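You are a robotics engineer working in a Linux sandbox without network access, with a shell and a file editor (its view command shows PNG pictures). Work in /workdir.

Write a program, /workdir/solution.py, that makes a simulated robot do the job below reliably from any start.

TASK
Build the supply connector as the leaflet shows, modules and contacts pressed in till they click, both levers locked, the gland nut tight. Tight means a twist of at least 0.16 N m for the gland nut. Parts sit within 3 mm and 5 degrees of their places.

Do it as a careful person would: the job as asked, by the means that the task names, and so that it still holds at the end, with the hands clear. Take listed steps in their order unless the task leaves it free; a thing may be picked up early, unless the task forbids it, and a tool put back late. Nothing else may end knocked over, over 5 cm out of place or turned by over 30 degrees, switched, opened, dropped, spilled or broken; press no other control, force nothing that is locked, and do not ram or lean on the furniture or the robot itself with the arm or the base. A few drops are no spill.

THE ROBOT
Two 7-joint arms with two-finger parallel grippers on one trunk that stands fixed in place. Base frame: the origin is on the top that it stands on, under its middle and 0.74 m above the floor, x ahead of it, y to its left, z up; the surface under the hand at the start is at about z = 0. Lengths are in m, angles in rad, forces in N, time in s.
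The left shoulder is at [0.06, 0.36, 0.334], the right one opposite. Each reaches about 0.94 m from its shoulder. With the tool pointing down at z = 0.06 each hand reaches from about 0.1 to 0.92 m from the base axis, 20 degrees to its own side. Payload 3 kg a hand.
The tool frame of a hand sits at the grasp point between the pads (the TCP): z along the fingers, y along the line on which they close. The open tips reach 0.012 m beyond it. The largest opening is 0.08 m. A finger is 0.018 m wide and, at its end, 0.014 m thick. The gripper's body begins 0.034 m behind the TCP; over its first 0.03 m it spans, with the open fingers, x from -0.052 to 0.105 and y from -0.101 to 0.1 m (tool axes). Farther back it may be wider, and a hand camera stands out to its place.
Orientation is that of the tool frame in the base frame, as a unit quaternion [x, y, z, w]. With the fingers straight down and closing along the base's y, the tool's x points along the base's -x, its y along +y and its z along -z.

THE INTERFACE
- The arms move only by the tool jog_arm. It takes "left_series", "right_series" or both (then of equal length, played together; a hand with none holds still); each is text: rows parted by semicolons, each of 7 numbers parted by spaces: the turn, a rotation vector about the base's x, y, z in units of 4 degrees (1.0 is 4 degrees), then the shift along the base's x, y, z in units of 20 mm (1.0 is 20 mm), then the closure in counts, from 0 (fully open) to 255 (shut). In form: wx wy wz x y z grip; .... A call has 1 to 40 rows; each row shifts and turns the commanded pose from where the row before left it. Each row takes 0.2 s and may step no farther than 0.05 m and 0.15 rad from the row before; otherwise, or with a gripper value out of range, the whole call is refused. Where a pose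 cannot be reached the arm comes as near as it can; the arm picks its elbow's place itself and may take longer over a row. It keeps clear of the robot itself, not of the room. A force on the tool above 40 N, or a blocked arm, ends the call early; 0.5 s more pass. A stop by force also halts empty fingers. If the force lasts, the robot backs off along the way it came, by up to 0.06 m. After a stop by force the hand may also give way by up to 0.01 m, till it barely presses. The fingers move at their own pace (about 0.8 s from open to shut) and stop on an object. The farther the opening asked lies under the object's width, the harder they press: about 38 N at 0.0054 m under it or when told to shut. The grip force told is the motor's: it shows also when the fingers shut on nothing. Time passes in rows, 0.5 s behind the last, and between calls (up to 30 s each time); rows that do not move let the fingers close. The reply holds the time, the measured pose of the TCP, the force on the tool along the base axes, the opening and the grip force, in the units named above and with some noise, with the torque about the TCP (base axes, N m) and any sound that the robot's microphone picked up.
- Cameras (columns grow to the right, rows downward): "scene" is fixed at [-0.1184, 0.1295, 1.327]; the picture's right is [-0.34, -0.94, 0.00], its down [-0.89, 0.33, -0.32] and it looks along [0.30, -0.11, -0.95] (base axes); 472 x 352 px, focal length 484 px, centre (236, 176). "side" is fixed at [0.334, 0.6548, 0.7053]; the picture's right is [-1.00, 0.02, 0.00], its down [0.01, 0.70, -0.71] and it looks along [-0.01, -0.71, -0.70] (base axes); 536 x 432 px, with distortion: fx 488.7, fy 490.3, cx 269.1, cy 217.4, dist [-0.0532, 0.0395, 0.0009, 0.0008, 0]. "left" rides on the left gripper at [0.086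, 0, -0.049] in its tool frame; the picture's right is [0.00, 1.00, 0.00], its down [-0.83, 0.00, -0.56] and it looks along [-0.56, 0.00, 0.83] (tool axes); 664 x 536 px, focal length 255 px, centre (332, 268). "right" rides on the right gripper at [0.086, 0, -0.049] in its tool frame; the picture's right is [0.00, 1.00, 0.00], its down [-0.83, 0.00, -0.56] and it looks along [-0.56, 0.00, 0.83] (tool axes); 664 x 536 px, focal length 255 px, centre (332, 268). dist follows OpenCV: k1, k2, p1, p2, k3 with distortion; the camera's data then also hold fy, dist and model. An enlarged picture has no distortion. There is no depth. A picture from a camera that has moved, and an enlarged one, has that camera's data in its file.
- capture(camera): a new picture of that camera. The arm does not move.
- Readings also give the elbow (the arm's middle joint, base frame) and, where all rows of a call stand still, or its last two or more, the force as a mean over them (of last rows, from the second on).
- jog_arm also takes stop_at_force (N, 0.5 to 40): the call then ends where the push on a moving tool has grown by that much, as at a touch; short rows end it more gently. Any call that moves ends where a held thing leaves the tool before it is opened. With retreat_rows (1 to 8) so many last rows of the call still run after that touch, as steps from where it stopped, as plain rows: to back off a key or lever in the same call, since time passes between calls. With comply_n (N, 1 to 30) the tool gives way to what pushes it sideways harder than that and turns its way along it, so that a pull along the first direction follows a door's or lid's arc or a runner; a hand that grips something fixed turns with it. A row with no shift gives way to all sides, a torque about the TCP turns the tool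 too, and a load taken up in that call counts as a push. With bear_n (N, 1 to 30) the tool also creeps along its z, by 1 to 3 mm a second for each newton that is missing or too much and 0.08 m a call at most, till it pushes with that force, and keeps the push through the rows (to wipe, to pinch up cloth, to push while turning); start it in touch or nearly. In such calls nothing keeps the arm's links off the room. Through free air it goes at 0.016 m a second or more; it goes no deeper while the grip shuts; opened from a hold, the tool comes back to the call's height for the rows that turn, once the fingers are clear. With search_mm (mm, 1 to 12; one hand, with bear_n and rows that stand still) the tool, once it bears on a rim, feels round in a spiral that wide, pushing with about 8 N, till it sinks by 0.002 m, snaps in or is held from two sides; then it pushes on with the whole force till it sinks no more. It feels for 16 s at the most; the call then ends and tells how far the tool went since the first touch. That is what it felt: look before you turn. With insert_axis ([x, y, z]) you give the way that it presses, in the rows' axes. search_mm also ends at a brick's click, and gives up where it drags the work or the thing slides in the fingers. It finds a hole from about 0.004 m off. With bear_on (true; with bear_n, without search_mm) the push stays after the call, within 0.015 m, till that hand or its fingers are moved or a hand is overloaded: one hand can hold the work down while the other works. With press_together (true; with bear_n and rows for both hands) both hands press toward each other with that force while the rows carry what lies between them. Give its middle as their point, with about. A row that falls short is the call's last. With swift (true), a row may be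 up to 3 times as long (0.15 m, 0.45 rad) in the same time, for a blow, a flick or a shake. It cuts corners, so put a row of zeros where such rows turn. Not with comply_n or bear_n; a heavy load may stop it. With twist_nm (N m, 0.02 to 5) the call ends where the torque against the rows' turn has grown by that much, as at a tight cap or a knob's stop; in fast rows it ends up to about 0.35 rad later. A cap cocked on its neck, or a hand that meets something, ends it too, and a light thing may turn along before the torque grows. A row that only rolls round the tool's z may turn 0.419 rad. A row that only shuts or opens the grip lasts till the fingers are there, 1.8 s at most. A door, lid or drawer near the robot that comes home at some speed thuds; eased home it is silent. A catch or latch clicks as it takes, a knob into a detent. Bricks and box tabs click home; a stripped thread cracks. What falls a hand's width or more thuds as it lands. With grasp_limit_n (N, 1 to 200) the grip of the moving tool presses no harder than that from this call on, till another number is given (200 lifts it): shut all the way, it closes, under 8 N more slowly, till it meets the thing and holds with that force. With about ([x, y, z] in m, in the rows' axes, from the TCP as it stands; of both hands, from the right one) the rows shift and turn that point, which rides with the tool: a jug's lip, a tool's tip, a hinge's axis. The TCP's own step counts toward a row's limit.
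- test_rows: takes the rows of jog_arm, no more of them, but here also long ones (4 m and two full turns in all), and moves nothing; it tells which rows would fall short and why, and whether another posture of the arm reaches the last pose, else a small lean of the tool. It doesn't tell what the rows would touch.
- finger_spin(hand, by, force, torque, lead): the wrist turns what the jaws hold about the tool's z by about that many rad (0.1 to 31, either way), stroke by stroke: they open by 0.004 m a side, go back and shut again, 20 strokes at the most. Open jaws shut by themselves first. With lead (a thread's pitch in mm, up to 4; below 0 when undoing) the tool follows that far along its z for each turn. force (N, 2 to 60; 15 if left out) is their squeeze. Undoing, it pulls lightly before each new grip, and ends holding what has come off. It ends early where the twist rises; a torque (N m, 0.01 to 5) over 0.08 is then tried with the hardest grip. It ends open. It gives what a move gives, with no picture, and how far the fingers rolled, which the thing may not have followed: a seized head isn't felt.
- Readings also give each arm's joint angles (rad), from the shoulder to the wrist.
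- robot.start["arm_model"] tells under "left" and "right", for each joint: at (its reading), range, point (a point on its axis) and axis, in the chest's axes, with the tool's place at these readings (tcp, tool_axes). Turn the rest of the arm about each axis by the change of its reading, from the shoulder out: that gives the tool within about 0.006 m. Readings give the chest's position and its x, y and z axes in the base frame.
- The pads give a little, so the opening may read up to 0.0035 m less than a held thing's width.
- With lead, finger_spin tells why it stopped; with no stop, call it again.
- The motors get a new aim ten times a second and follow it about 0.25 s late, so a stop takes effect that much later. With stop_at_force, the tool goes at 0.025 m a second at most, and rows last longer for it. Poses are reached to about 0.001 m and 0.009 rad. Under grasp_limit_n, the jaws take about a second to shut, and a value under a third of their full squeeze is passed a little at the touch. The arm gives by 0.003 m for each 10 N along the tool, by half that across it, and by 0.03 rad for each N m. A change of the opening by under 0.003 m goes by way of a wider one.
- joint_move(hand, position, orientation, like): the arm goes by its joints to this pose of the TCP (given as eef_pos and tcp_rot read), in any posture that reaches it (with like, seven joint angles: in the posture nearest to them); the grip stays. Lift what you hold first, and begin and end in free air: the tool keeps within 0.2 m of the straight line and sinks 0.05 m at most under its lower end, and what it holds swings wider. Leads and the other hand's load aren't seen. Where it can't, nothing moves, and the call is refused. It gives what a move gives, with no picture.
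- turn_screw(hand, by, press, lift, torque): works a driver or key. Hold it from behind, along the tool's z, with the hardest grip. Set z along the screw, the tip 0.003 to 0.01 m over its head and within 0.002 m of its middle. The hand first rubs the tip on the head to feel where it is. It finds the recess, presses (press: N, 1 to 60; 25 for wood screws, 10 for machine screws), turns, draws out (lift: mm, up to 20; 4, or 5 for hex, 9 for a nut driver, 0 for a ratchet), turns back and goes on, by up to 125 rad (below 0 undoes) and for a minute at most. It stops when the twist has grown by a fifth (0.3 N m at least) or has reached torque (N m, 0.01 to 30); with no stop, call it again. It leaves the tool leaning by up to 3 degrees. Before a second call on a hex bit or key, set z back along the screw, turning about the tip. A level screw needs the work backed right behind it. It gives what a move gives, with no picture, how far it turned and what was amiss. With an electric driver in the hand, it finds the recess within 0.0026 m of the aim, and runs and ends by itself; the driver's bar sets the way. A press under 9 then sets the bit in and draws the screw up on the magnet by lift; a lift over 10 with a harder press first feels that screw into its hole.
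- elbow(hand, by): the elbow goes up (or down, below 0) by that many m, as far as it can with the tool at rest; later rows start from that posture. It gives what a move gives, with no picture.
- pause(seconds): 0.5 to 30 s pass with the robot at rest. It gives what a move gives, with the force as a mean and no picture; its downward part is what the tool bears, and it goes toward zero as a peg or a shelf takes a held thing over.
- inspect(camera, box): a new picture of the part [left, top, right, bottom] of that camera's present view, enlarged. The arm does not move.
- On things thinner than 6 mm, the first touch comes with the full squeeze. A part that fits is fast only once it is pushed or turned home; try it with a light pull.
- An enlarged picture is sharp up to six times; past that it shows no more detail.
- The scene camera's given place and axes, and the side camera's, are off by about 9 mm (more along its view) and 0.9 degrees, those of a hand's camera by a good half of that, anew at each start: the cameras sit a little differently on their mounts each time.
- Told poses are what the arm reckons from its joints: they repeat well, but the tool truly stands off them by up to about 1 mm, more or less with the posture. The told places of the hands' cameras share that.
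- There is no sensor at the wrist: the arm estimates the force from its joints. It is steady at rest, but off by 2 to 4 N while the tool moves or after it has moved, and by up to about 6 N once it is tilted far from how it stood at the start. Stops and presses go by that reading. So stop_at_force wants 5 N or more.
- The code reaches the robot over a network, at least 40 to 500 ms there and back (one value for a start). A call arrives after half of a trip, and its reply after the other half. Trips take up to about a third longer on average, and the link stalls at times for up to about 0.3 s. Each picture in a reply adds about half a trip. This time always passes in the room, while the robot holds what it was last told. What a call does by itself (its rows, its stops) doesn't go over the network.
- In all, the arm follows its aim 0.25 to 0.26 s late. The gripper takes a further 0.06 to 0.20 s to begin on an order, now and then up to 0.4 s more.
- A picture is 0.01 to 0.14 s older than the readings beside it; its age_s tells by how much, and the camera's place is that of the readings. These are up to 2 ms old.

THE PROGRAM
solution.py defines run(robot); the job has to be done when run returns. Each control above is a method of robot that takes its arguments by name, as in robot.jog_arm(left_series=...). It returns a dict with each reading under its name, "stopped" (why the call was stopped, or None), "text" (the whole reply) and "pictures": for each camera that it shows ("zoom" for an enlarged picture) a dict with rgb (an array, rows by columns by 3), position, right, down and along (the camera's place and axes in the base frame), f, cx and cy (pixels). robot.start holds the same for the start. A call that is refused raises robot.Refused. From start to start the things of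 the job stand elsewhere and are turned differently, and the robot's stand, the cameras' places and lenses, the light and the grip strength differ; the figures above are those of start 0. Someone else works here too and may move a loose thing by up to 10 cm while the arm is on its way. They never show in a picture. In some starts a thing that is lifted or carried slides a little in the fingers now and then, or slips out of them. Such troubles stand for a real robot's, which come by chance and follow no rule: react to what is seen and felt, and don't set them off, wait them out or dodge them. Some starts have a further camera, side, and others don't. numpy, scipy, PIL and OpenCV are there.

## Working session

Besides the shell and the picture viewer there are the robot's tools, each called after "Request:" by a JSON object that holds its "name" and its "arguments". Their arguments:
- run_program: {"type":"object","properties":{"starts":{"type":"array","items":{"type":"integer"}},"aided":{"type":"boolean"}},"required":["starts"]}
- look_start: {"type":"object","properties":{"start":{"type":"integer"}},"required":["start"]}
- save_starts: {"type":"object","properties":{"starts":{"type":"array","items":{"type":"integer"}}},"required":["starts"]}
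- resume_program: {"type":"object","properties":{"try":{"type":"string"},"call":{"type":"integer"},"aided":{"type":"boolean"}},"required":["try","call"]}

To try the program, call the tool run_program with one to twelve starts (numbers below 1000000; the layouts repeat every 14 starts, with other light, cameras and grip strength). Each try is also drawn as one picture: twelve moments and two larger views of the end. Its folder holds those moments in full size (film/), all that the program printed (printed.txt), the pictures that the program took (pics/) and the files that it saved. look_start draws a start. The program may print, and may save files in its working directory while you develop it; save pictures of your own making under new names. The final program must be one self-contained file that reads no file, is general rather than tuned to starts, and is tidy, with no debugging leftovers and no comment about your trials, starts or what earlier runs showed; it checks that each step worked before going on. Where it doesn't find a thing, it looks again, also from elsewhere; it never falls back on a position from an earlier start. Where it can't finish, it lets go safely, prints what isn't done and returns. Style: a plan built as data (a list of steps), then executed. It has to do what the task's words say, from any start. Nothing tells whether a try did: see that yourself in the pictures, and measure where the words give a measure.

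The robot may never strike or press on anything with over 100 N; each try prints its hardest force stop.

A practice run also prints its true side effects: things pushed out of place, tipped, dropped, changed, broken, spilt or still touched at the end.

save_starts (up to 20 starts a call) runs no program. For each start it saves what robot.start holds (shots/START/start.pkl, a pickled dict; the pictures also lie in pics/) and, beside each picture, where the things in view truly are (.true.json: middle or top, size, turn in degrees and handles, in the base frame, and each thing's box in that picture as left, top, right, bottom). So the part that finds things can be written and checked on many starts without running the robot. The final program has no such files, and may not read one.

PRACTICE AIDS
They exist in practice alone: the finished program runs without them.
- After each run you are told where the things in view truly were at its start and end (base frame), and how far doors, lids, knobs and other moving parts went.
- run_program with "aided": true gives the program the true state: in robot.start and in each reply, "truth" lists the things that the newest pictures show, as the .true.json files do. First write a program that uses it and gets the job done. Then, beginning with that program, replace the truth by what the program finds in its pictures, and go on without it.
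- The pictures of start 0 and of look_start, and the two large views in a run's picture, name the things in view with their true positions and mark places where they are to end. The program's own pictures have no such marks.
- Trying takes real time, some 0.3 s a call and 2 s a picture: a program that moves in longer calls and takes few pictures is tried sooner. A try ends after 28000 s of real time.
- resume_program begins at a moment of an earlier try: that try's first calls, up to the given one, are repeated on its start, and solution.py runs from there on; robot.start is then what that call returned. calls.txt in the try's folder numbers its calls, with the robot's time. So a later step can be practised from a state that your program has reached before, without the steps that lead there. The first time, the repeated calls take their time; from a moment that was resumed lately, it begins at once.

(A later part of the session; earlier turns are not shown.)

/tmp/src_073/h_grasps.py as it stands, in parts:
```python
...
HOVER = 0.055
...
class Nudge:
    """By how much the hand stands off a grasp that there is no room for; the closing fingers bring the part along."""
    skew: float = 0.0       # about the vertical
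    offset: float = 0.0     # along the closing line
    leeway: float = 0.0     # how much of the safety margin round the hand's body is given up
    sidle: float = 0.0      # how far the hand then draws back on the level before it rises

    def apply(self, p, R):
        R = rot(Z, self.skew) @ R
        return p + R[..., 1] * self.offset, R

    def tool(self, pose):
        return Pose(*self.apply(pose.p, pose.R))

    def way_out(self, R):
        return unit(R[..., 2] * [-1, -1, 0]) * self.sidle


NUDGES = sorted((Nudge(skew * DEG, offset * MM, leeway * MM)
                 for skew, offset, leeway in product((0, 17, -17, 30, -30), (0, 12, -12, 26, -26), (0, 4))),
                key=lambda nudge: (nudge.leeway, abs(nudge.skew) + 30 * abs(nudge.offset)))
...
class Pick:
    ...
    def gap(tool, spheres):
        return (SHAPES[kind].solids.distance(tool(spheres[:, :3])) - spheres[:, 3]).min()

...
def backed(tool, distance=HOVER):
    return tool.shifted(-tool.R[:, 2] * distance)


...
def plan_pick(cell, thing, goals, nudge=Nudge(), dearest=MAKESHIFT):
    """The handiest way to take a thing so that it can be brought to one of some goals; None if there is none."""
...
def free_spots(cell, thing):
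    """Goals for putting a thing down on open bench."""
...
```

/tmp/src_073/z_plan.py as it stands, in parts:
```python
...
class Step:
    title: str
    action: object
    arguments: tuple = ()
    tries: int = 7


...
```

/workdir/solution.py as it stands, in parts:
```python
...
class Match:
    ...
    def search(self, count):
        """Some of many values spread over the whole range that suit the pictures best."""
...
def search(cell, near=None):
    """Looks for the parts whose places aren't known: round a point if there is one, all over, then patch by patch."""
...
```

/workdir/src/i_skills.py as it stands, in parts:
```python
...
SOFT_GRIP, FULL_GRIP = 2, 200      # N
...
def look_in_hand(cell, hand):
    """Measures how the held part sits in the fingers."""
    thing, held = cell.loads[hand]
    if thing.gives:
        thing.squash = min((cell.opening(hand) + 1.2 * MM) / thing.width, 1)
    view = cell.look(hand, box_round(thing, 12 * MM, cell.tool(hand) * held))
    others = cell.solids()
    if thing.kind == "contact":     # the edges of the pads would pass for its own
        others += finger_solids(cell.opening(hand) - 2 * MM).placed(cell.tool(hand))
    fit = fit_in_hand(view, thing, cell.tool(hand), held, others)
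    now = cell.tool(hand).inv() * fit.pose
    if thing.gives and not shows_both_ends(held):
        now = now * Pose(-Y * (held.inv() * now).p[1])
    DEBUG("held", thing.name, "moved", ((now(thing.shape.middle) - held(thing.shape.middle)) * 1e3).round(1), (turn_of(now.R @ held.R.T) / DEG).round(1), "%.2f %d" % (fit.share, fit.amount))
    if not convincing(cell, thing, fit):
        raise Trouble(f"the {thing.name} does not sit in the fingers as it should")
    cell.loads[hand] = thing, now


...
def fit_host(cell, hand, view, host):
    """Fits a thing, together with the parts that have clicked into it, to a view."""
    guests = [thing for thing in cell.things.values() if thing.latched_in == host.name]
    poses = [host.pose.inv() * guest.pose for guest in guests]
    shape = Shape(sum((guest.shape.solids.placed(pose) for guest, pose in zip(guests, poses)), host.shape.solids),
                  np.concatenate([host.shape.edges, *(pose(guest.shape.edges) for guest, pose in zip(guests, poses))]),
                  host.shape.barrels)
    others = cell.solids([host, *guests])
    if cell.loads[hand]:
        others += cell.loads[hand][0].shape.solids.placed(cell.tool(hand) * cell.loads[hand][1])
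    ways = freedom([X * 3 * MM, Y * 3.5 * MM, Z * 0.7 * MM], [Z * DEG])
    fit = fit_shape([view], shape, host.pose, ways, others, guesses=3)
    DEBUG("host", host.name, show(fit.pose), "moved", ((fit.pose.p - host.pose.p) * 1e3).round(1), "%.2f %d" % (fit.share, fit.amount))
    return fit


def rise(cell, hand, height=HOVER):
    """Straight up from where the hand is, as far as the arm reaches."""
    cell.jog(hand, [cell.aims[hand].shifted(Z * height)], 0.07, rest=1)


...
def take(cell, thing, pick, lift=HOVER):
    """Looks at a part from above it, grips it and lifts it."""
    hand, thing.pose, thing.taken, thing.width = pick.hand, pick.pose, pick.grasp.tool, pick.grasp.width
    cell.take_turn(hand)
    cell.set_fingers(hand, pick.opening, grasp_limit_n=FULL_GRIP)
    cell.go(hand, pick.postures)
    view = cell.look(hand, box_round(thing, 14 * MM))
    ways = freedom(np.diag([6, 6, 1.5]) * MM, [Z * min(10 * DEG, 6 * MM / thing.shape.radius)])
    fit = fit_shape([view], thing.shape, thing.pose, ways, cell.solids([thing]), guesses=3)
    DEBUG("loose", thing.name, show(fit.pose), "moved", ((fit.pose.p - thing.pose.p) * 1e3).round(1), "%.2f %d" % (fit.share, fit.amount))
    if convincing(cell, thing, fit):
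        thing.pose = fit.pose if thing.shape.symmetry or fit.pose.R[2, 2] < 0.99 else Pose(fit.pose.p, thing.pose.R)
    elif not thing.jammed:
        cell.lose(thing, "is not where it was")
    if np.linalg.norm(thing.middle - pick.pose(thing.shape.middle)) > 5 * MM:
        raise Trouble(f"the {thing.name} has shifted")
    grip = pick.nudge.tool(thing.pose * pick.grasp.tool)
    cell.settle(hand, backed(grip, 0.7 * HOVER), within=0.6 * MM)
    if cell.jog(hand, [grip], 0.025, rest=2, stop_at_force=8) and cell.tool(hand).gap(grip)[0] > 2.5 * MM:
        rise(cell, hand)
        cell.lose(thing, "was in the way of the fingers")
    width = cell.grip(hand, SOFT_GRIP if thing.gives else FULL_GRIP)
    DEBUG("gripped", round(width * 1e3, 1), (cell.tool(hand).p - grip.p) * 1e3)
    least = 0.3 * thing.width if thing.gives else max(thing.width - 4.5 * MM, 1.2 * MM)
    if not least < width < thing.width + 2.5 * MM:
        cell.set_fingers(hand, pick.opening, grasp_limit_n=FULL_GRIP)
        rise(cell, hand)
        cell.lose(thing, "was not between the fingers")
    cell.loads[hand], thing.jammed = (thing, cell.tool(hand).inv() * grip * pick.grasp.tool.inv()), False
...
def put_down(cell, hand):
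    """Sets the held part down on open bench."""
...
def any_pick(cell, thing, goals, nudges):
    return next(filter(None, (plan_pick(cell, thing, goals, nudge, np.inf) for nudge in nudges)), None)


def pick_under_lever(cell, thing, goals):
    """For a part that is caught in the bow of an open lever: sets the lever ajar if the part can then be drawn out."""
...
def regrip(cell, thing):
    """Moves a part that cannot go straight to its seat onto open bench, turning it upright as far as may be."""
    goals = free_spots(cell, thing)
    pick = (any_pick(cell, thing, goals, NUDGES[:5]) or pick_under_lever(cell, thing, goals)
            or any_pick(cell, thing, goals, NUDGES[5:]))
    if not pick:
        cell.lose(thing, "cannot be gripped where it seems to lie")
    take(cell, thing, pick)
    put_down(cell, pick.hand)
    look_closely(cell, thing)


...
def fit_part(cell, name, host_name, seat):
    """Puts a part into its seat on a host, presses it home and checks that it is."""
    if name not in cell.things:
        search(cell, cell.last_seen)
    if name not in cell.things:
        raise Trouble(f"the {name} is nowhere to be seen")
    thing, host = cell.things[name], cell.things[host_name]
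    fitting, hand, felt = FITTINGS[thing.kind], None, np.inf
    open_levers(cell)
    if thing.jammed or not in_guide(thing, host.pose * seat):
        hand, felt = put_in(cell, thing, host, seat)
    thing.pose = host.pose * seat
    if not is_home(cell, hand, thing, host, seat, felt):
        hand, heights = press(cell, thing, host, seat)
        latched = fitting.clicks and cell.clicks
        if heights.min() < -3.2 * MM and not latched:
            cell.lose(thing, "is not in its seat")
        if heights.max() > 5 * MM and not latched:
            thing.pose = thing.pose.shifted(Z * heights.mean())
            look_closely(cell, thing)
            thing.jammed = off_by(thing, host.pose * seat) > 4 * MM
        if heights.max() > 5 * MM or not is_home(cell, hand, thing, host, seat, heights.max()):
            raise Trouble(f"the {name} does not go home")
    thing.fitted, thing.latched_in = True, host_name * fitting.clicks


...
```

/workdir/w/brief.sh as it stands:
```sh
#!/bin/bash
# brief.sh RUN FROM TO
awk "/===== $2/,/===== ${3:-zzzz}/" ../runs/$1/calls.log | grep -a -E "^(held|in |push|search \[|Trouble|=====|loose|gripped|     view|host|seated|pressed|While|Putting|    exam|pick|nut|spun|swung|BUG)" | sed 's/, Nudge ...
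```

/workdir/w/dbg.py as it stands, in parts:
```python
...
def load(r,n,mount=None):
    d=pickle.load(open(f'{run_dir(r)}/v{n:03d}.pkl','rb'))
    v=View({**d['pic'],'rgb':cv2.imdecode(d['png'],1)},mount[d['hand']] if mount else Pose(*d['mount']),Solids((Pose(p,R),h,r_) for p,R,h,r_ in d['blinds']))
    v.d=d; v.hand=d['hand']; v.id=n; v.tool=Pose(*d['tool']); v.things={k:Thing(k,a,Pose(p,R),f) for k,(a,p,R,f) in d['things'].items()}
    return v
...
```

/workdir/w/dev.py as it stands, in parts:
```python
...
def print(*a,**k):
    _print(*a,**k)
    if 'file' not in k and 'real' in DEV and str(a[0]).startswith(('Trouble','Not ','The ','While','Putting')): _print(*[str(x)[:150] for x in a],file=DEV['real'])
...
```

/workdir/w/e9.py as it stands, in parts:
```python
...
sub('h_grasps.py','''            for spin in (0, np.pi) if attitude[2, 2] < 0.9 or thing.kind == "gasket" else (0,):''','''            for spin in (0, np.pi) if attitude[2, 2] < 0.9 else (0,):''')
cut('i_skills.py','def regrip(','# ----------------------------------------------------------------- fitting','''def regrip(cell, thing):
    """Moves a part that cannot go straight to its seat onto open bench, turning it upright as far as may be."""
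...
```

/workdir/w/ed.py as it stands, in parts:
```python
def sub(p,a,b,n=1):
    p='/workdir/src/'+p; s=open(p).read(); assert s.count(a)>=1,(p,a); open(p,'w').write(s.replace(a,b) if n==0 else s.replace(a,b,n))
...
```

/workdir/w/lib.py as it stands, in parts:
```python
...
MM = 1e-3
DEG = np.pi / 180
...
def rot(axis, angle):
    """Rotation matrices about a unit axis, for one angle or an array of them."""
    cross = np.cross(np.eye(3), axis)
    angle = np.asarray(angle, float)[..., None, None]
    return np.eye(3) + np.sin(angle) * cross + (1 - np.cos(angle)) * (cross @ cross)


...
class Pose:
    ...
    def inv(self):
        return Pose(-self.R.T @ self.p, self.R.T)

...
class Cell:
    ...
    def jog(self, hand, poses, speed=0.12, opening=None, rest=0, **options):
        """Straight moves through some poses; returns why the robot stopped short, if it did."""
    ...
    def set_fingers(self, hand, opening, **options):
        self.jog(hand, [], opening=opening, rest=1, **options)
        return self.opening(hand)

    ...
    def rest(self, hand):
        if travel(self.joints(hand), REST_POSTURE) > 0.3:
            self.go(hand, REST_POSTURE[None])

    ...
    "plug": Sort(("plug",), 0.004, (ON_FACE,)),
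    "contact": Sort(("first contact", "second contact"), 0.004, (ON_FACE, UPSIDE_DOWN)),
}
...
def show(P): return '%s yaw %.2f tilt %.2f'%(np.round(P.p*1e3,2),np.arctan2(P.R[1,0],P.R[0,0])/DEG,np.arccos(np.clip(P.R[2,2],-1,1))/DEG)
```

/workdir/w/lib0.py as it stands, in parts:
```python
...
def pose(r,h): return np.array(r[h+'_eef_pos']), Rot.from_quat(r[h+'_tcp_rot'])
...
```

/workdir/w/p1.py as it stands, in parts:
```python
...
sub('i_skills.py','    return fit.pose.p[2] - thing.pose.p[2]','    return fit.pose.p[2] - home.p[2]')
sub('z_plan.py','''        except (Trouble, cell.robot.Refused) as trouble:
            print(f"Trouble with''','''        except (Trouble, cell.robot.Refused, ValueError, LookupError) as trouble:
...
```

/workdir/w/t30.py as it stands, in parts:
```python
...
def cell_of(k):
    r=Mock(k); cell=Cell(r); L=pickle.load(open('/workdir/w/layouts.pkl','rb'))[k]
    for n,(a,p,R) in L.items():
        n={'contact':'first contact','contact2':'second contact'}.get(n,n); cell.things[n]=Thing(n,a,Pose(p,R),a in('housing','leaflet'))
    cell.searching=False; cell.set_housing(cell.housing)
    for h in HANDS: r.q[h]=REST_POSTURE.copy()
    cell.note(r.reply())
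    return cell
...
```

```bash
cd /workdir/w; ./brief.sh 073_start165 "the gasket on the housing 0" "the hood" | grep -v None | cut -c1-125 | head -48
```

```text
===== the gasket on the housing 0 step 14 cpu 131 rss 517
pick gasket ('left', '[  0.  -79.5  14. ] yaw 180.00 tilt 180.00', 21, (11.9)
113 loose gasket [ 220.   -351.84   10.45] yaw -175.56 tilt 0.00 moved [ 0.6 -0.2  0.4] 0.75 333
gripped 3.8 [-0.0437 -0.3166  0.2535]
114 held gasket moved [ 15.5   0.6 -12.7] [-0.2 10.1 -0.2] 0.77 165
Trouble with the gasket on the housing: the gasket cannot be brought there as it is held
While clearing the left hand: the gasket cannot be brought there as it is held
While clearing the left hand: the gasket cannot be brought there as it is held
While clearing the left hand: the gasket cannot be brought there as it is held
===== the gasket on the housing 1 step 14 cpu 154 rss 517
120     examined 3 level [ 220.27 -351.69   16.83] yaw 4.45 tilt 180.00 0.75 askew [ 220.28 -351.69   16.82] yaw 4.45 tilt 17
pick gasket ('left', '[-10.  -79.5  14. ] yaw 180.00 tilt 180.00', 21, (12.4)
121 loose gasket [ 220.39 -351.37   10.54] yaw -175.58 tilt 0.00 moved [ 0.1  0.3 -0.3] 0.74 319
gripped 3.8 [0.3668 0.1354 0.3572]
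122 held gasket moved [ 17.    0.2 -11.9] [-0.2  8.8 -0.2] 0.81 176
Trouble with the gasket on the housing: the gasket cannot be brought there as it is held
While clearing the left hand: the gasket cannot be brought there as it is held
While clearing the left hand: the gasket cannot be brought there as it is held
While clearing the left hand: the gasket cannot be brought there as it is held
===== the gasket on the housing 2 step 14 cpu 179 rss 517
128     examined 3 level [ 220.21 -351.18   16.88] yaw 4.63 tilt 180.00 0.73 askew [ 220.22 -351.18   16.89] yaw 4.61 tilt 17
pick gasket ('left', '[ 0.  79.5 10.5] yaw -0.00 tilt 180.00', 15, (14.1)
129 loose gasket [ 220.45 -351.07   10.56] yaw 4.62 tilt 0.00 moved [ 0.2  0.1 -0.3] 0.73 332
gripped 3.8 [-0.2445  0.1325  0.6395]
130 held gasket moved [ 14.8   0.1 -11.3] [0.3 9.6 0.1] 0.80 164
Trouble with the gasket on the housing: the gasket cannot be brought there as it is held
While clearing the left hand: the gasket cannot be brought there as it is held
While clearing the left hand: the gasket cannot be brought there as it is held
While clearing the left hand: the gasket cannot be brought there as it is held
===== the gasket on the housing 3 step 14 cpu 202 rss 517
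136     examined 3 level [ 220.03 -351.22   16.69] yaw 4.50 tilt 180.00 0.74 askew [ 220.05 -351.22   16.7 ] yaw 4.48 tilt 17
pick gasket ('left', '[ 0.  79.5 14. ] yaw -0.00 tilt 180.00', 21, (15.2)
137 loose gasket [ 220.07 -351.32   10.63] yaw 4.48 tilt 0.00 moved [ 0.  -0.1 -0.1] 0.74 333
gripped 3.8 [-0.0569  0.0648 -0.2327]
138 held gasket moved [ 15.4   0.2 -12.4] [-0.1 10.2 -0.1] 0.77 165
Trouble with the gasket on the housing: the gasket cannot be brought there as it is held
While clearing the left hand: the gasket cannot be brought there as it is held
While clearing the left hand: the gasket cannot be brought there as it is held
While clearing the left hand: the gasket cannot be brought there as it is held
===== the gasket on the housing 4 step 14 cpu 224 rss 517
144     examined 3 level [ 219.82 -351.25   16.72] yaw 4.45 tilt 180.00 0.73 askew [ 219.84 -351.25   16.72] yaw 4.46 tilt 17
pick gasket ('left', '[10.  79.5 14. ] yaw -0.00 tilt 180.00', 21, (17.3)
145 loose gasket [ 220.04 -351.05   10.36] yaw 4.42 tilt 0.00 moved [ 0.2  0.2 -0.4] 0.73 321
gripped 3.8 [0.0139 0.0125 0.1403]
146 held gasket moved [ 16.4   0.3 -12. ] [-0.1  8.7  0.1] 0.80 176
Trouble with the gasket on the housing: the gasket cannot be brought there as it is held
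While clearing the left hand: the gasket cannot be brought there as it is held
While clearing the left hand: the gasket cannot be brought there as it is held
```

```bash
cd /workdir/w; ./brief.sh 073_start165 "the gasket on the housing 5" "the hood" | grep -v None | cut -c1-125 | head -20; for r in ../runs/0[5-7]*; do [ -f $r/calls.log ] && grep -a "^pick gasket (" $r/calls.log | head -1 | sed "s|^|${r:8} |; s/np.float64//; s/, Nudge.*//"; done | awk '{n=$1; sub(/.*start/,"",n); print n%14, $0}' | sort -n | cut -c1-110 | awk '$0!~/\((1|2|3|4|5)\.[0-9]\)/'; sed -n '/^def gasket_grasps/,/^def /p;/^def grasps/,/^def /p;/^def room_costs/,/^def /p;/^def handiest/,/^def /p' ../src/h_grasps.py; sed -n '/^def find_path/,/^def /p' ../src/e_paths.py
```

```text
===== the gasket on the housing 5 step 14 cpu 246 rss 517
152     examined 3 level [ 219.99 -351.02   11.12] yaw 4.32 tilt 0.00 0.73 askew [ 219.97 -351.01   11.13] yaw 4.30 tilt 0.14
pick gasket ('left', '[-10.  -79.5  10.5] yaw 180.00 tilt 180.00', 15, (18.8)
153 loose gasket [ 219.95 -350.96   10.6 ] yaw -175.70 tilt 0.00 moved [-0.   0.1 -0.5] 0.73 321
gripped 3.8 [ 0.1387  0.0307 -0.1023]
154 held gasket moved [-0.7 -0.   1.1] [-0.1 -0.3 -0. ] 0.60 198
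pick gasket ('left', '[ 0. 20. 14.] yaw -90.00 tilt 180.00', 73, (14.0)
pick gasket ('left', '[ 0. 20. 14.] yaw -90.00 tilt 180.00', 73, (14.0)
pick gasket ('left', '[  0. -20.  14.] yaw 90.00 tilt 180.00', 73, (15.1)
pick gasket ('left', '[ 0. 20. 14.] yaw -90.00 tilt 180.00', 73, (14.0)
155 held gasket moved [ 0.3 -0.1 -0.1] [0.2 0.2 0.1] 0.60 197
159     examined 4 level [478.55 359.49   6.41] yaw 89.74 tilt 180.00 0.82 askew [478.55 359.49   6.41] yaw 89.74 tilt 179.99
pick gasket ('left', '[ 0. 20. 13.] yaw -90.00 tilt 180.00', 73, (13.3)
160 loose gasket [478.47 359.29   0.18] yaw -90.23 tilt 0.00 moved [-0.1 -0.2 -0.2] 0.79 271
gripped 0.0 [ 0.3321  0.4962 -0.3849]
Trouble with the gasket on the housing: the gasket was not between the fingers
===== the gasket on the housing 6 step 14 cpu 288 rss 517
168     examined 4 level [455.42 440.26  -0.08] yaw 95.77 tilt 0.00 0.81 askew [455.42 440.26  -0.09] yaw 95.77 tilt 0.10 0.8
pick gasket ('left', '[ 0. 20. 14.] yaw -90.00 tilt 180.00', 73, (15.5)
169 loose gasket [455.47 440.2    0.1 ] yaw -84.16 tilt 0.00 moved [ 0.1 -0.1  0.2] 0.75 270
1 064_start127 pick gasket ('right', '[  0.   -10.91   9.88] yaw -90.00 tilt 165.00', 73, (8.9)
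1 071_start155 pick gasket ('right', '[  0.   -10.91   9.88] yaw -90.00 tilt 165.00', 73, (8.9)
3 064_start129 pick gasket ('right', '[ 0.   10.91  9.88] yaw 90.00 tilt 165.00', 73, (8.6)
3 068_start143 pick gasket ('right', '[ 0.   10.91  9.88] yaw 90.00 tilt 165.00', 73, (8.6)
3 071_start157 pick gasket ('right', '[ 0.   10.91  9.88] yaw 90.00 tilt 165.00', 73, (8.6)
4 050_start88 pick gasket ('right', '[ 0.   10.91  9.88] yaw 90.00 tilt 165.00', 73, (6.2)
4 051_start88 pick gasket ('right', '[ 0.   10.91  9.88] yaw 90.00 tilt 165.00', 73, (6.2)
4 064_start130 pick gasket ('right', '[ 0.   10.91  9.88] yaw 90.00 tilt 165.00', 73, (8.9)
4 071_start158 pick gasket ('right', '[  0.   -10.91   9.88] yaw -90.00 tilt 165.00', 73, (8.9)
5 064_start131 pick gasket ('right', '[ 0.  79.5 14. ] yaw 180.00 tilt 180.00', 21, (14.2)
6 055_start104 pick gasket ('right', '[  0.   -10.91   9.88] yaw -90.00 tilt 165.00', 73, (6.0)
6 062_start118 pick gasket ('right', '[ 0.   10.91  9.88] yaw 90.00 tilt 165.00', 73, (8.7)
6 071_start160 pick gasket ('right', '[ 0.   10.91  9.88] yaw 90.00 tilt 165.00', 73, (8.7)
9 062_start121 pick gasket ('left', '[  0.  -79.5  14. ] yaw -0.00 tilt 180.00', 21, (11.2)
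11 053_start109 pick gasket ('left', '[  0.  -79.5  14. ] yaw 180.00 tilt 180.00', 21, (7.4)
11 056_start109 pick gasket ('left', '[  0.  -79.5  14. ] yaw 180.00 tilt 180.00', 21, (11.9)
11 060_start109 pick gasket ('left', '[ 0.  79.5 10.5] yaw -0.00 tilt 180.00', 11, (7.9)
11 073_start165 pick gasket ('left', '[  0.  -79.5  14. ] yaw 180.00 tilt 180.00', 21, (11.9)
12 063_start110 pick gasket ('left', '[-12.25 -79.5   13.18] yaw -0.00 tilt 140.00', 15, (19.1)
12 063_start124 pick gasket ('left', '[-12.25 -79.5   13.18] yaw -0.00 tilt 140.00', 15, (19.1)
12 073_start166 pick gasket ('left', '[-12.25 -79.5   13.18] yaw -0.00 tilt 140.00', 15, (19.2)
13 062_start111 pick gasket ('left', '[ -0.91 -79.5   13.88] yaw 180.00 tilt 165.00', 15, (16.0)
13 073_start167 pick gasket ('left', '[ 0.91 79.5  13.88] yaw 0.00 tilt 165.00', 15, (16.0)
def grasps(kind):
    """The grasps in which the hand's body keeps off the part, the cheapest first."""
    def gap(tool, spheres):
        return (SHAPES[kind].solids.distance(tool(spheres[:, :3])) - spheres[:, 3]).min()

    found = []
    for line, width, places in GRIPS[kind]:
        by_the_ends = line is Z
        leans = np.unique([LEANS, -LEANS]) if SHAPES[kind].symmetry or not by_the_ends else [0]
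        for (*spot, cost), lean, closing in product(places, leans, (line, -line)):
            along = rot(line, lean) @ (X if by_the_ends else -Z)
            tool = Pose(np.array(spot) * MM - along * PAD_MIDDLE, np.c_[np.cross(closing, along), closing, along])
            openings = [opening for opening in width * MM + PLAYS if all(
                gap(backed(tool, back), finger_spheres(opening)) > 0.7 * MM for back in (0, 8 * MM, 16 * MM))]
            if openings and gap(tool, HAND_SPHERES) > 2 * MM:
                widest = WIDEST if openings[0] == width * MM + PLAYS[0] else openings[0]
                cost += 6 if by_the_ends else 3 * abs(lean)
                cost += 3 * (kind == "gasket" and not shows_both_ends(tool.inv()))
                found.append(Grasp(tool, width * MM, cost, (openings[-1], widest)))
    return sorted(found, key=lambda grasp: grasp.cost)


def twins(thing, pose):
def room_costs(space, options, poses, play, nudge=None, leeway=0.0):
    """What it costs for want of room to use each grasp (rows) on a part at each of some poses; inf if it can't be.

    The hand leaves upwards. To take a part (with a nudge, which may be none at all) it comes along its fingers.
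    """
    part_p, part_R = np.array([pose.p for pose in poses]), np.array([pose.R for pose in poses])
    p = part_p + np.einsum("kij,nj->nki", part_R, [grasp.tool.p for grasp in options])
    p, R = (nudge or Nudge()).apply(p, part_R @ np.array([grasp.tool.R for grasp in options])[:, None])
    wider, leeway = (play + 2 * abs(nudge.offset), nudge.leeway) if nudge else (play, leeway)
    out = p + (nudge or Nudge()).way_out(R)
    checks = [(p, wider), (p, -MM), (out + Z * 0.4 * HOVER, LETTING_GO)]
    if nudge:
        checks += [(p - R[..., 2] * back, wider) for back in (0.4 * HOVER, HOVER)] + [(out, 0)] * bool(nudge.sidle)
    widths = np.array([[grasp.width] for grasp in options])
    possible = np.array([[not nudge or grasp.openings[0] <= grasp.width + wider <= grasp.openings[1]]
                         for grasp in options])
    slack = np.where(possible & (R[..., 2, 2] < -0.4) & (np.abs(R[..., 2, 1]) < 0.5), ROOMY, -1)
    for width, (places, extra) in product(np.unique(widths), checks):
        rows = (widths == width) & (slack > 0)
        if rows.any():
            slack[rows] = np.minimum(slack[rows], space.tool_slack(places[rows], R[rows], width + extra, leeway))
    return np.where(slack > 0, MM / (np.abs(slack) + MM) + 4 * np.abs(R[..., 2, 1]) + 1 + R[..., 2, 2], np.inf)


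def handiest(cell, space, tools, costs, approach=None, start=None):
def handiest(cell, space, tools, costs, approach=None, start=None):
    """Cost and number of the best of some tool poses that an arm can come to, and its postures on the way there.

    It comes down from a height, or else along its fingers.
    """
    best = np.inf, None, None
    for k in np.argsort(costs)[:24]:
        if costs[k] < best[0] - 0.5:
            way = [tools[k].shifted(Z * (approach or HOVER))] + [backed(tools[k])] * (approach is None)
            q, cost = cell.ranked(space.hand, *space.postures_along([tools[k], *way]), start)
            if len(q) and costs[k] + 0.5 * cost[0] < best[0]:
                best = costs[k] + 0.5 * cost[0], k, q
    return best


def plan_pick(cell, thing, goals, nudge=Nudge(), dearest=MAKESHIFT):
def find_path(space, start, goals, headroom, tries=40):
    """Postures that lead by straight joint moves from the start to one of the goals, or None.

    Trees grow from both ends until they meet. The tool rises at most by the headroom above the higher end.
    """
    ends = np.r_[[start], goals]
    end_slacks = space.slacks(ends) - MM
    highest = tool_frames(space.hand, ends)[0][:, 2].max()
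    ceiling = max(min(highest + headroom, 0.6), highest + 0.04)

    def free_part(a, b):
        q = np.linspace(a, b, int(np.abs(b - a).max() / 0.03) + 2)
        wanted = np.minimum((end_slacks + 0.025 * travel(q[:, None], ends)[..., None]).min(1), 0.6 * ROOMY)
        free = (space.slacks(q) >= wanted).all(1) & (tool_frames(space.hand, q)[0][:, 2] < ceiling)
        return (b, True) if free.all() else (q[max(free.argmin() - 3, 0)], False)

    def shortened(path):
        last = next(k for k in range(len(path) - 1, 0, -1) if k == 1 or free_part(path[0], path[k])[1])
        return [path[last]] + (shortened(path[last:]) if last < len(path) - 1 else [])

    for goal in goals:
        if free_part(start, goal)[1]:
            return [goal]
    trees = [[[start]], [[goal] for goal in goals]]
    random = np.random.default_rng(tries)
    for attempt in range(tries):
        goal = goals[random.integers(len(goals))]
        aim = start + (goal - start) * random.uniform(0.2, 0.8)
        aim = np.clip(aim + random.normal(0, 0.1 + attempt / 120, 7) / JOINT_WEIGHT ** 0.5, JOINT_LOW, JOINT_HIGH)
        if attempt % 3 < 2:
            p, R = tool_frames(space.hand, aim)
            lifted = Pose([*p[:2], min(ceiling - 0.03, random.uniform(0.15, 0.45))], R)
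            aim = np.clip(follow(space.hand, aim[None], lifted)[0][0], JOINT_LOW + 0.15, JOINT_HIGH - 0.15)
        grown = {}
        for side in (attempt % 2, 1 - attempt % 2):
            branch = min(trees[side], key=lambda path: travel(path[-1], aim))
            aim, met = free_part(branch[-1], aim)
            grown[side] = branch + [aim]
            trees[side].append(grown[side])
        if met:
            return shortened(grown[0] + grown[1][-2::-1])
    return None


def gentle_legs(hand, a, b):
```

```bash
cd /workdir/w; python - <<'E'
from ed import *
sub('h_grasps.py','''    sidle: float = 0.0      # how far the hand then draws back on the level before it rises

    def apply(self, p, R):
        R = rot(Z, self.skew) @ R
        return p + R[..., 1] * self.offset, R
''','''    sidle: float = 0.0      # how far the hand then draws back on the level before it rises
    rolling: bool = False   # whether the part rolls its own way, however askew the finger that pushes it

    def apply(self, p, R):
        skewed = rot(Z, self.skew) @ R
        return p + (R if self.rolling else skewed)[..., 1] * self.offset, skewed
''')
sub('i_skills.py','''    pick = (any_pick(cell, thing, goals, NUDGES[:5]) or pick_under_lever(cell, thing, goals)
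            or any_pick(cell, thing, goals, NUDGES[5:]))
''','''    rolls = thing.kind == "contact" and abs(thing.pose.R[2, 2]) < 0.5
    nudges = [replace(nudge, rolling=True) for nudge in NUDGES[5:] if rolls] + NUDGES[5:]
    pick = (any_pick(cell, thing, goals, NUDGES[:5]) or pick_under_lever(cell, thing, goals)
            or any_pick(cell, thing, goals, nudges))
''')
sub('i_skills.py','''gap(grip)[0] > 2.5 * MM:
        rise(cell, hand)
''','''gap(grip)[0] > 2.5 * MM:
        cell.jog(hand, [backed(grip)], 0.06, rest=1)
''')
sub('i_skills.py','''        cell.set_fingers(hand, pick.opening, grasp_limit_n=FULL_GRIP)
        rise(cell, hand)
''','''        cell.set_fingers(hand, pick.opening, grasp_limit_n=FULL_GRIP)
        cell.jog(hand, [backed(grip)], 0.06, rest=1)
''')
sub('z_plan.py','''                if cell.loads[hand]:
                    put_down(cell, hand)
                break
''','''                if cell.loads[hand]:
                    put_down(cell, hand)
                elif cell.tool(hand).p[2] < HOVER:      # something of the robot is in the way above it
                    cell.rest(hand)
                break
''')
E
./build.sh; head -12 t104.py; cat mock.py | head -30; python t72.py 073_start165 114 130 154 155
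```

```text
from t46 import *
import time
lib.DEBUG=lambda *a:None
v=dbg.load('065_start152',98); cell=cell_of(12); cell.things=dict(v.things); H=cell.housing
def test(kind,P,ang):
    th=cell.things['x']=Thing('x',kind,P); goals=free_spots(cell,th); t=time.time()
    for n in LEVERS: cell.things[n].pose=H*lever_pose(n,ang*DEG)
    for nd in NUDGES[:10]:
        pk=plan_pick(cell,th,goals,replace(nd,sidle=.04),np.inf)
        if pk: break
    T=pk and pk.nudge.tool(pk.pose*pk.grasp.tool)
    print(kind,((th.middle-H.p)*1e3).round(),ang,pk and (pk.hand,round(pk.nudge.skew/DEG),pk.nudge.offset,pk.grasp.width,round(pk.opening,3),T.R[:,2].round(2),((T.p-H.p)*1e3).round()),'%ds'%(time.time()-t),flush=True)
import pickle, numpy as np
from lib import *
class Mock:
    class Refused(Exception): pass
    def __init__(s,k):
        s.start=pickle.load(open(f'/workdir/shots/{k}/start.pkl','rb')); s.r=dict(s.start); s.t=0
        s.q={h:np.array(s.r[h+'_joint angles']) for h in HANDS}; s.open={h:.08 for h in HANDS}
        import json,glob
        s.start['truth']=[t for f in glob.glob(f'/workdir/shots/{k}/pics/*.true.json') for t in json.load(open(f))['things']]
        s.cmd={h:Pose(*tool_frames(h,s.q[h])) for h in HANDS}
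    def reply(s,**k):
        r=dict(clock=s.t,stopped=None,text='',pictures={})
        for h in HANDS:
            p,R=tool_frames(h,s.q[h]); r.update({h+'_eef_pos':p.tolist(),h+'_tcp_rot':Rotation.from_matrix(R).as_quat().tolist(),h+'_joint angles':s.q[h].round(3).tolist(),h+'_opening':s.open[h],h+'_grasp_force':0,h+'_contact_force':[0,0,0]})
        r.update(k); return r
    def joint_move(s,hand,position,orientation,like):
        s.t+=1.3+1.3*np.abs(s.q[hand]-like).max(); s.q[hand]=np.array(like); s.cmd[hand]=Pose(*tool_frames(hand,s.q[hand])); return s.reply()
    def jog_arm(s,left_series=None,right_series=None,**k):
        h='left' if left_series else 'right'
        for row in (left_series or right_series).split(';'):
            v=np.array(row.split(),float); c=s.cmd[h]; assert np.linalg.norm(v[3:6])*.02<=.05 and np.linalg.norm(v[:3])*4*DEG<=.15
            s.cmd[h]=Pose(c.p+v[3:6]*.02,turn(v[:3]*4*DEG)@c.R); q,ok=follow(h,s.q[h][None],s.cmd[h]); s.q[h]=q[0]; s.open[h]=.08*(1-v[6]/255); s.t+=.2
            if joint_room(q[0])<0 or not ok[0]: return s.reply(text='hand out of reach')
        return s.reply()
    def pic(s,h,box=(0,0,664,536)):
        c=Pose(*tool_frames(h,s.q[h]))*CAMERA; z=664/(box[2]-box[0])
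        return dict(rgb=np.zeros((536,664,3),np.uint8),position=c.p,right=c.R[:,0],down=c.R[:,1],along=c.R[:,2],f=254.9*z,cx=(332-box[0])*z,cy=(268-box[1])*z)
    def capture(s,camera): return dict(text='',pictures={camera:s.pic(camera)})
    def inspect(s,camera,box): return dict(text='',pictures={'zoom':s.pic(camera,box)})
```

View /workdir/w/v.png

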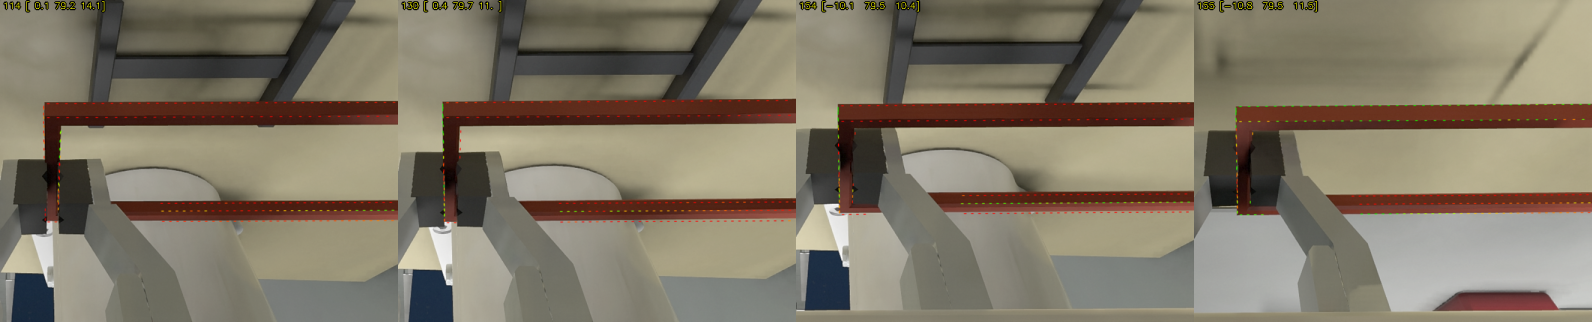

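```bash
cd /workdir/w; python - <<'E'
from ed import *
sub('i_skills.py','''        now = now * Pose(-Y * (held.inv() * now).p[1])
''','''        now = now * Pose(-Y * (held.inv() * now).p[1])
    if thing.gives and thing.width < 0.01 and now.inv().gap(held.inv())[0] > 0.01:
        now = held      # held by one wall, the gasket would have left the fingers had it moved so far
''')
E
./build.sh; grep -n '"gasket":' ../src/h_grasps.py -A3 | head -8; cat > t116.py <<'E'
from t46 import *
import time
lib.DEBUG=lambda *a:None
v=dbg.load('073_start163',100); cell=cell_of(9); cell.things=dict(v.things)
th=cell.things['second contact']; print(show(th.pose)); goals=free_spots(cell,th)
for nd in NUDGES[5:]:
    t=time.time()
    pk=plan_pick(cell,th,goals,replace(nd,rolling=True),np.inf)
    if pk:
        T=pk.nudge.tool(pk.pose*pk.grasp.tool)
        print(round(nd.skew/DEG),nd.offset,nd.leeway,pk.hand,show(pk.grasp.tool),round(pk.opening,3),T.R[:,2].round(2),(T.p*1e3).round(),'%.1f %ds'%(pk.cost,time.time()-t),flush=True)
E
time timeout 100 python t116.py; grep -n '"contact":' -A3 ../src/h_grasps.py | head; grep -n "PAD_MIDDLE *=\|PAD_MIDDLE,.*=" ../src/*.py | head -2
```

```text
36:    "gasket": [(X, 57.2, spots([0], (-24, -20, -10, 10, 20, 24), (6.5, 8, 9.5, 10.5),
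37-                               lambda x, y, z: abs(y) / 15 + z - 6.5)),
38-               (Y, 5.2, spots((-10, 0, 10), (-79.5, 79.5), (7, 10.5), lambda x, y, z: abs(x) / 10 + z - 3)),
39-               (X, 5.2, spots((-26, 26), (-30, 0, 30), (7, 10.5), lambda x, y, z: abs(y) / 30 + z - 3)
--
240:    if thing.kind == "gasket":
241-        return [(np.eye(3), 0)]
242-    if thing.kind == "contact":
[ 147.95 -318.84    5.32] yaw 90.88 tilt 90.00
-17 0.026000000000000002 0.0 right [  0.   -10.47  34.47] yaw -90.00 tilt 135.00 0.079 [-0.68  0.2  -0.71] [ 182. -292.   16.] 11.1 0s
-17 0.012 0.004 right [ 0.   10.25 30.68] yaw 90.00 tilt 140.00 0.051 [-0.74  0.21 -0.64] [ 178. -306.   16.] 10.1 1s
0 0.026000000000000002 0.004 right [ 0.   10.47 34.47] yaw 90.00 tilt 135.00 0.079 [-0.71 -0.01 -0.71] [ 182. -292.   16.] 11.1 1s
-17 0.026000000000000002 0.004 right [  0.   -10.25  30.68] yaw -90.00 tilt 140.00 0.079 [-0.74  0.21 -0.64] [ 178. -292.   16.] 9.9 1s
32:    "contact": [(X, 11, spots([0], (0, -4, 4, -6, 6, -8, 8), (24, 28, 32),
33-                              lambda x, y, z: y * y / 16 + abs(z - 28) / 6)),
34-                (X, 8, spots([0], (-7, 7, -9, 9), [5], lambda x, y, z: 9) + makeshift([0], [0], (0, 6))),
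35-                (Z, 34, spots((-5.5, -8), (0, -6, 6), [17], lambda x, y, z: abs(y) / 3))],
--
242:    if thing.kind == "contact":
243-        return [(ON_FACE, 0), (ON_SIDE, 0), (np.eye(3), 5)]
244-    return [(np.eye(3), 0), (ON_FACE, 5), (ON_SIDE, 10), (UPSIDE_DOWN, 2 * MAKESHIFT)]
245-
../src/f_cell.py:7:PAD_MIDDLE = 3.5 * MM
real	0m31.208s
user	0m30.867s
sys	0m0.520s
```

```bash
cd /workdir/w; python - <<'E'
from ed import *
sub('i_skills.py','''    if name not in cell.things:
        search(cell, cell.last_seen)
''','''    if name not in cell.things and cell.searches_in_vain < 4:
        search(cell, cell.last_seen)
''')
sub('z_plan.py','tries: int = 7','tries: int = 9')
E
./build.sh final; python unused.py ../solution.py; awk 'length>120' ../solution.py; grep -c DEBUG ../solution.py; cd ..; python -c "import solution; print(len(solution.PLAN))"; sed -n '/^def backed/,/^$/p' solution.py; sed -n '/    def jog(/,/    def settle/p' solution.py; cp solution.py /tmp/sol_074.py; rm -rf /tmp/src_074; cp -r src /tmp/src_074
```

```text
unused ['run', '__add__', '__call__', '__mul__']
attrs never read set()
undefined set()
0
21
def backed(tool, distance=HOVER):
    return tool.shifted(-tool.R[:, 2] * distance)

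    def jog(self, hand, poses, speed=0.12, opening=None, rest=0, **options):
        """Straight moves through some poses; returns why the robot stopped short, if it did."""
        if opening is not None:
            self.openings[hand] = opening
        grip = round(255 * (1 - np.clip(self.openings[hand] / WIDEST, 0, 1)))
        path = [self.aims[hand], *stages([self.aims[hand], *poses], 0.2 * speed, min(0.14, 2 * speed))]
        path += path[-1:] * rest
        rows = [" ".join(f"{number:.5f}" for number in (*turn_of(b.R @ a.R.T) / (4 * DEG), *(b.p - a.p) / 0.02))
                + f" {grip}" for a, b in zip(path, path[1:])]
        for first in range(0, len(rows), 40):
            reply = self.ask("jog_arm", **{f"{hand}_series": ";".join(rows[first:first + 40])}, **options)
            self.aims[hand] = path[min(first + 40, len(rows))]
            stopped = reply["stopped"] or ("out of reach" in reply["text"] and "out of reach")
            if stopped or "bear_n" in options:
                self.aims[hand] = self.tool(hand)
            self.mind_load(hand, stopped)
            if stopped:
                return stopped
        return None

    def settle(self, hand, pose, speed=0.08, within=0.5 * MM):
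```

Request:
{"name": "run_program", "arguments": {"starts": [177,179,173]}}

```text
start 177: the program ran to its end; ended at 1193 s after 606 calls; force stops 0; side effects: none; picture: runs/074_start177/film.png
truly, at the start (base frame, m): module frame middle [0.396, 0.035, 0.009], turned 80.0 degrees; red gasket middle [0.25, -0.308, 0.013], turned -94.0 degrees; connector hood middle [0.356, -0.267, 0.04], turned 93.0 degrees; blue gland plug middle [0.449, -0.421, 0.012], turned 75.0 degrees; beige signal module middle [0.279, 0.123, 0.018], turned -151.0 degrees; blue air module middle [0.13, -0.029, 0.018], turned -6.0 degrees; black power module middle [0.042, 0.188, 0.018], turned -102.0 degrees; green data module middle [0.397, 0.216, 0.018], turned -20.0 degrees; orange motor module middle [0.086, -0.047, 0.018], turned 125.0 degrees; white coax module middle [0.375, 0.275, 0.018], turned -175.0 degrees; power contact middle [0.148, -0.18, 0.017], turned -6.0 degrees; power contact middle [0.165, -0.319, 0.005], turned -89.0 degrees; gland nut middle [0.451, -0.316, 0.013], turned -169.0 degrees; connector leaflet middle [0.56, 0.039, 0.133], turned -95.0 degrees; gasket rest middle [0.25, -0.308, 0.005], turned -94.0 degrees; contact rack middle [0.37, -0.115, 0.009], turned -90.0 degrees
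truly, at the end (base frame, m): module frame middle [0.255, -0.026, 0.049], turned -90.0 degrees; red gasket middle [0.255, -0.03, 0.039], turned 90.0 degrees; connector hood middle [0.255, -0.03, 0.082], turned 89.0 degrees; blue gland plug middle [0.255, -0.031, 0.12], turned 157.0 degrees; beige signal module middle [0.254, 0.022, 0.061], turned -90.0 degrees; blue air module middle [0.255, 0.001, 0.061], turned -90.0 degrees; black power module middle [0.254, -0.019, 0.061], turned 90.0 degrees; green data module middle [0.254, -0.04, 0.061], turned -91.0 degrees; orange motor module middle [0.255, -0.061, 0.062], turned 91.0 degrees; white coax module middle [0.255, -0.081, 0.061], turned 90.0 degrees; power contact middle [0.262, -0.019, 0.08], turned 26.0 degrees; power contact middle [0.247, -0.019, 0.08], turned 47.0 degrees; gland nut middle [0.255, -0.03, 0.123], turned -61.0 degrees
truly, parts that move: left locking lever turns from 0 (shut) to 48 (open) degrees: 48 at the start, 0.1 to 48 on the way, 0.1 at the end; right locking lever turns from 0 (shut) to 48 (open) degrees: 48 at the start, 0.2 to 48 on the way, 0.3 at the end
Trouble with the black module in the frame: no free way for the left arm
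Trouble with the gasket on the housing: the gasket does not go home
Trouble with the plug in the hood: the plug is not where it was
The connector is built.

start 179: the program ran to its end; ended at 959 s after 537 calls; force stops 0; side effects: none; picture: runs/074_start179/film.png
truly, at the start (base frame, m): module frame middle [0.136, -0.045, 0.009], turned 103.0 degrees; red gasket middle [0.221, -0.352, 0.013], turned -86.0 degrees; connector hood middle [0.409, -0.365, 0.04], turned -170.0 degrees; blue gland plug middle [0.303, -0.498, 0.012], turned -19.0 degrees; beige signal module middle [0.384, 0.171, 0.018], turned -48.0 degrees; blue air module middle [0.087, 0.149, 0.018], turned -37.0 degrees; black power module middle [0.147, 0.195, 0.018], turned 0.0 degrees; green data module middle [0.421, 0.297, 0.018], turned 6.0 degrees; orange motor module middle [0.438, -0.052, 0.018], turned 127.0 degrees; white coax module middle [0.211, 0.162, 0.022], turned -144.0 degrees; power contact middle [0.338, 0.051, 0.017], turned 164.0 degrees; power contact middle [0.42, -0.159, 0.017], turned -18.0 degrees; gland nut middle [0.431, -0.552, 0.013], turned -94.0 degrees; connector leaflet middle [0.589, -0.061, 0.133], turned -91.0 degrees; gasket rest middle [0.221, -0.352, 0.005], turned -86.0 degrees; contact rack middle [0.37, -0.165, 0.009], turned -90.0 degrees
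truly, at the end (base frame, m): module frame middle [0.255, -0.077, 0.049], turned -90.0 degrees; red gasket middle [0.255, -0.08, 0.039], turned 90.0 degrees; connector hood middle [0.255, -0.08, 0.082], turned -91.0 degrees; blue gland plug middle [0.255, -0.079, 0.12], turned 75.0 degrees; beige signal module middle [0.255, -0.029, 0.061], turned -90.0 degrees; blue air module middle [0.255, -0.05, 0.061], turned 90.0 degrees; black power module middle [0.255, -0.071, 0.061], turned 90.0 degrees; green data module middle [0.255, -0.091, 0.061], turned -90.0 degrees; orange motor module middle [0.255, -0.112, 0.061], turned 90.0 degrees; white coax module middle [0.255, -0.132, 0.061], turned 90.0 degrees; power contact middle [0.263, -0.071, 0.08], turned -150.0 degrees; power contact middle [0.248, -0.071, 0.08], turned 13.0 degrees; gland nut middle [0.255, -0.08, 0.123], turned -1.0 degrees
truly, parts that move: left locking lever turns from 0 (shut) to 48 (open) degrees: 48 at the start, 0.2 to 48 on the way, 0.2 at the end; right locking lever turns from 0 (shut) to 48 (open) degrees: 48 at the start, -0 to 48 on the way, 0 at the end
Trouble with calibrating the left camera: the looks of the left camera at the housing do not agree
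Trouble with calibrating the right camera: the looks of the right camera at the housing do not agree
The connector is built.

start 173: the program ran to its end; ended at 1299 s after 617 calls; force stops 0; side effects: none; picture: runs/074_start173/film.png
truly, at the start (base frame, m): module frame middle [0.37, -0.092, 0.009], turned 108.0 degrees; red gasket middle [0.206, -0.45, 0.013], turned -102.0 degrees; connector hood middle [0.382, -0.453, 0.04], turned 84.0 degrees; blue gland plug middle [0.127, -0.634, 0.012], turned 98.0 degrees; beige signal module middle [0.339, 0.197, 0.022], turned 107.0 degrees; blue air module middle [0.147, -0.113, 0.018], turned 175.0 degrees; black power module middle [0.23, 0.249, 0.018], turned -48.0 degrees; green data module middle [0.098, -0.078, 0.018], turned 96.0 degrees; orange motor module middle [0.294, 0.295, 0.018], turned 158.0 degrees; white coax module middle [0.425, 0.019, 0.018], turned 101.0 degrees; power contact middle [0.414, -0.233, 0.017], turned 179.0 degrees; gland nut middle [0.419, -0.576, 0.013], turned 5.0 degrees; connector leaflet middle [0.594, -0.093, 0.133], turned -95.0 degrees; right locking lever middle [0.255, -0.283, 0.027], turned to 48.0 degrees (shut 0.0, open 48.0); contact rack middle [0.37, -0.265, 0.009], turned -90.0 degrees; left locking lever middle [0.255, -0.077, 0.027], turned to 48.0 degrees (shut 0.0, open 48.0)
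truly, at the end (base frame, m): module frame middle [0.255, -0.177, 0.049], turned -90.0 degrees; red gasket middle [0.255, -0.179, 0.039], turned -90.0 degrees; connector hood middle [0.255, -0.18, 0.082], turned -91.0 degrees; blue gland plug middle [0.255, -0.18, 0.12], turned 159.0 degrees; beige signal module middle [0.255, -0.129, 0.061], turned 90.0 degrees; blue air module middle [0.255, -0.15, 0.061], turned 90.0 degrees; black power module middle [0.255, -0.171, 0.061], turned -89.0 degrees; green data module middle [0.255, -0.191, 0.061], turned -90.0 degrees; orange motor module middle [0.255, -0.212, 0.061], turned -90.0 degrees; white coax module middle [0.255, -0.232, 0.061], turned -90.0 degrees; power contact middle [0.248, -0.171, 0.08], turned -168.0 degrees; gland nut middle [0.255, -0.18, 0.123], turned 59.0 degrees
truly, parts that move: right locking lever turns from 0 (shut) to 48 (open) degrees: 48 at the start, 0 to 48 on the way, 0.2 at the end; left locking lever turns from 0 (shut) to 48 (open) degrees: 48 at the start, -0 to 48 on the way, 0 at the end
Trouble with calibrating the right camera: the looks of the right camera at the housing do not agree
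Trouble with the hood on the housing: the hood is not where it was
The connector is built.
```

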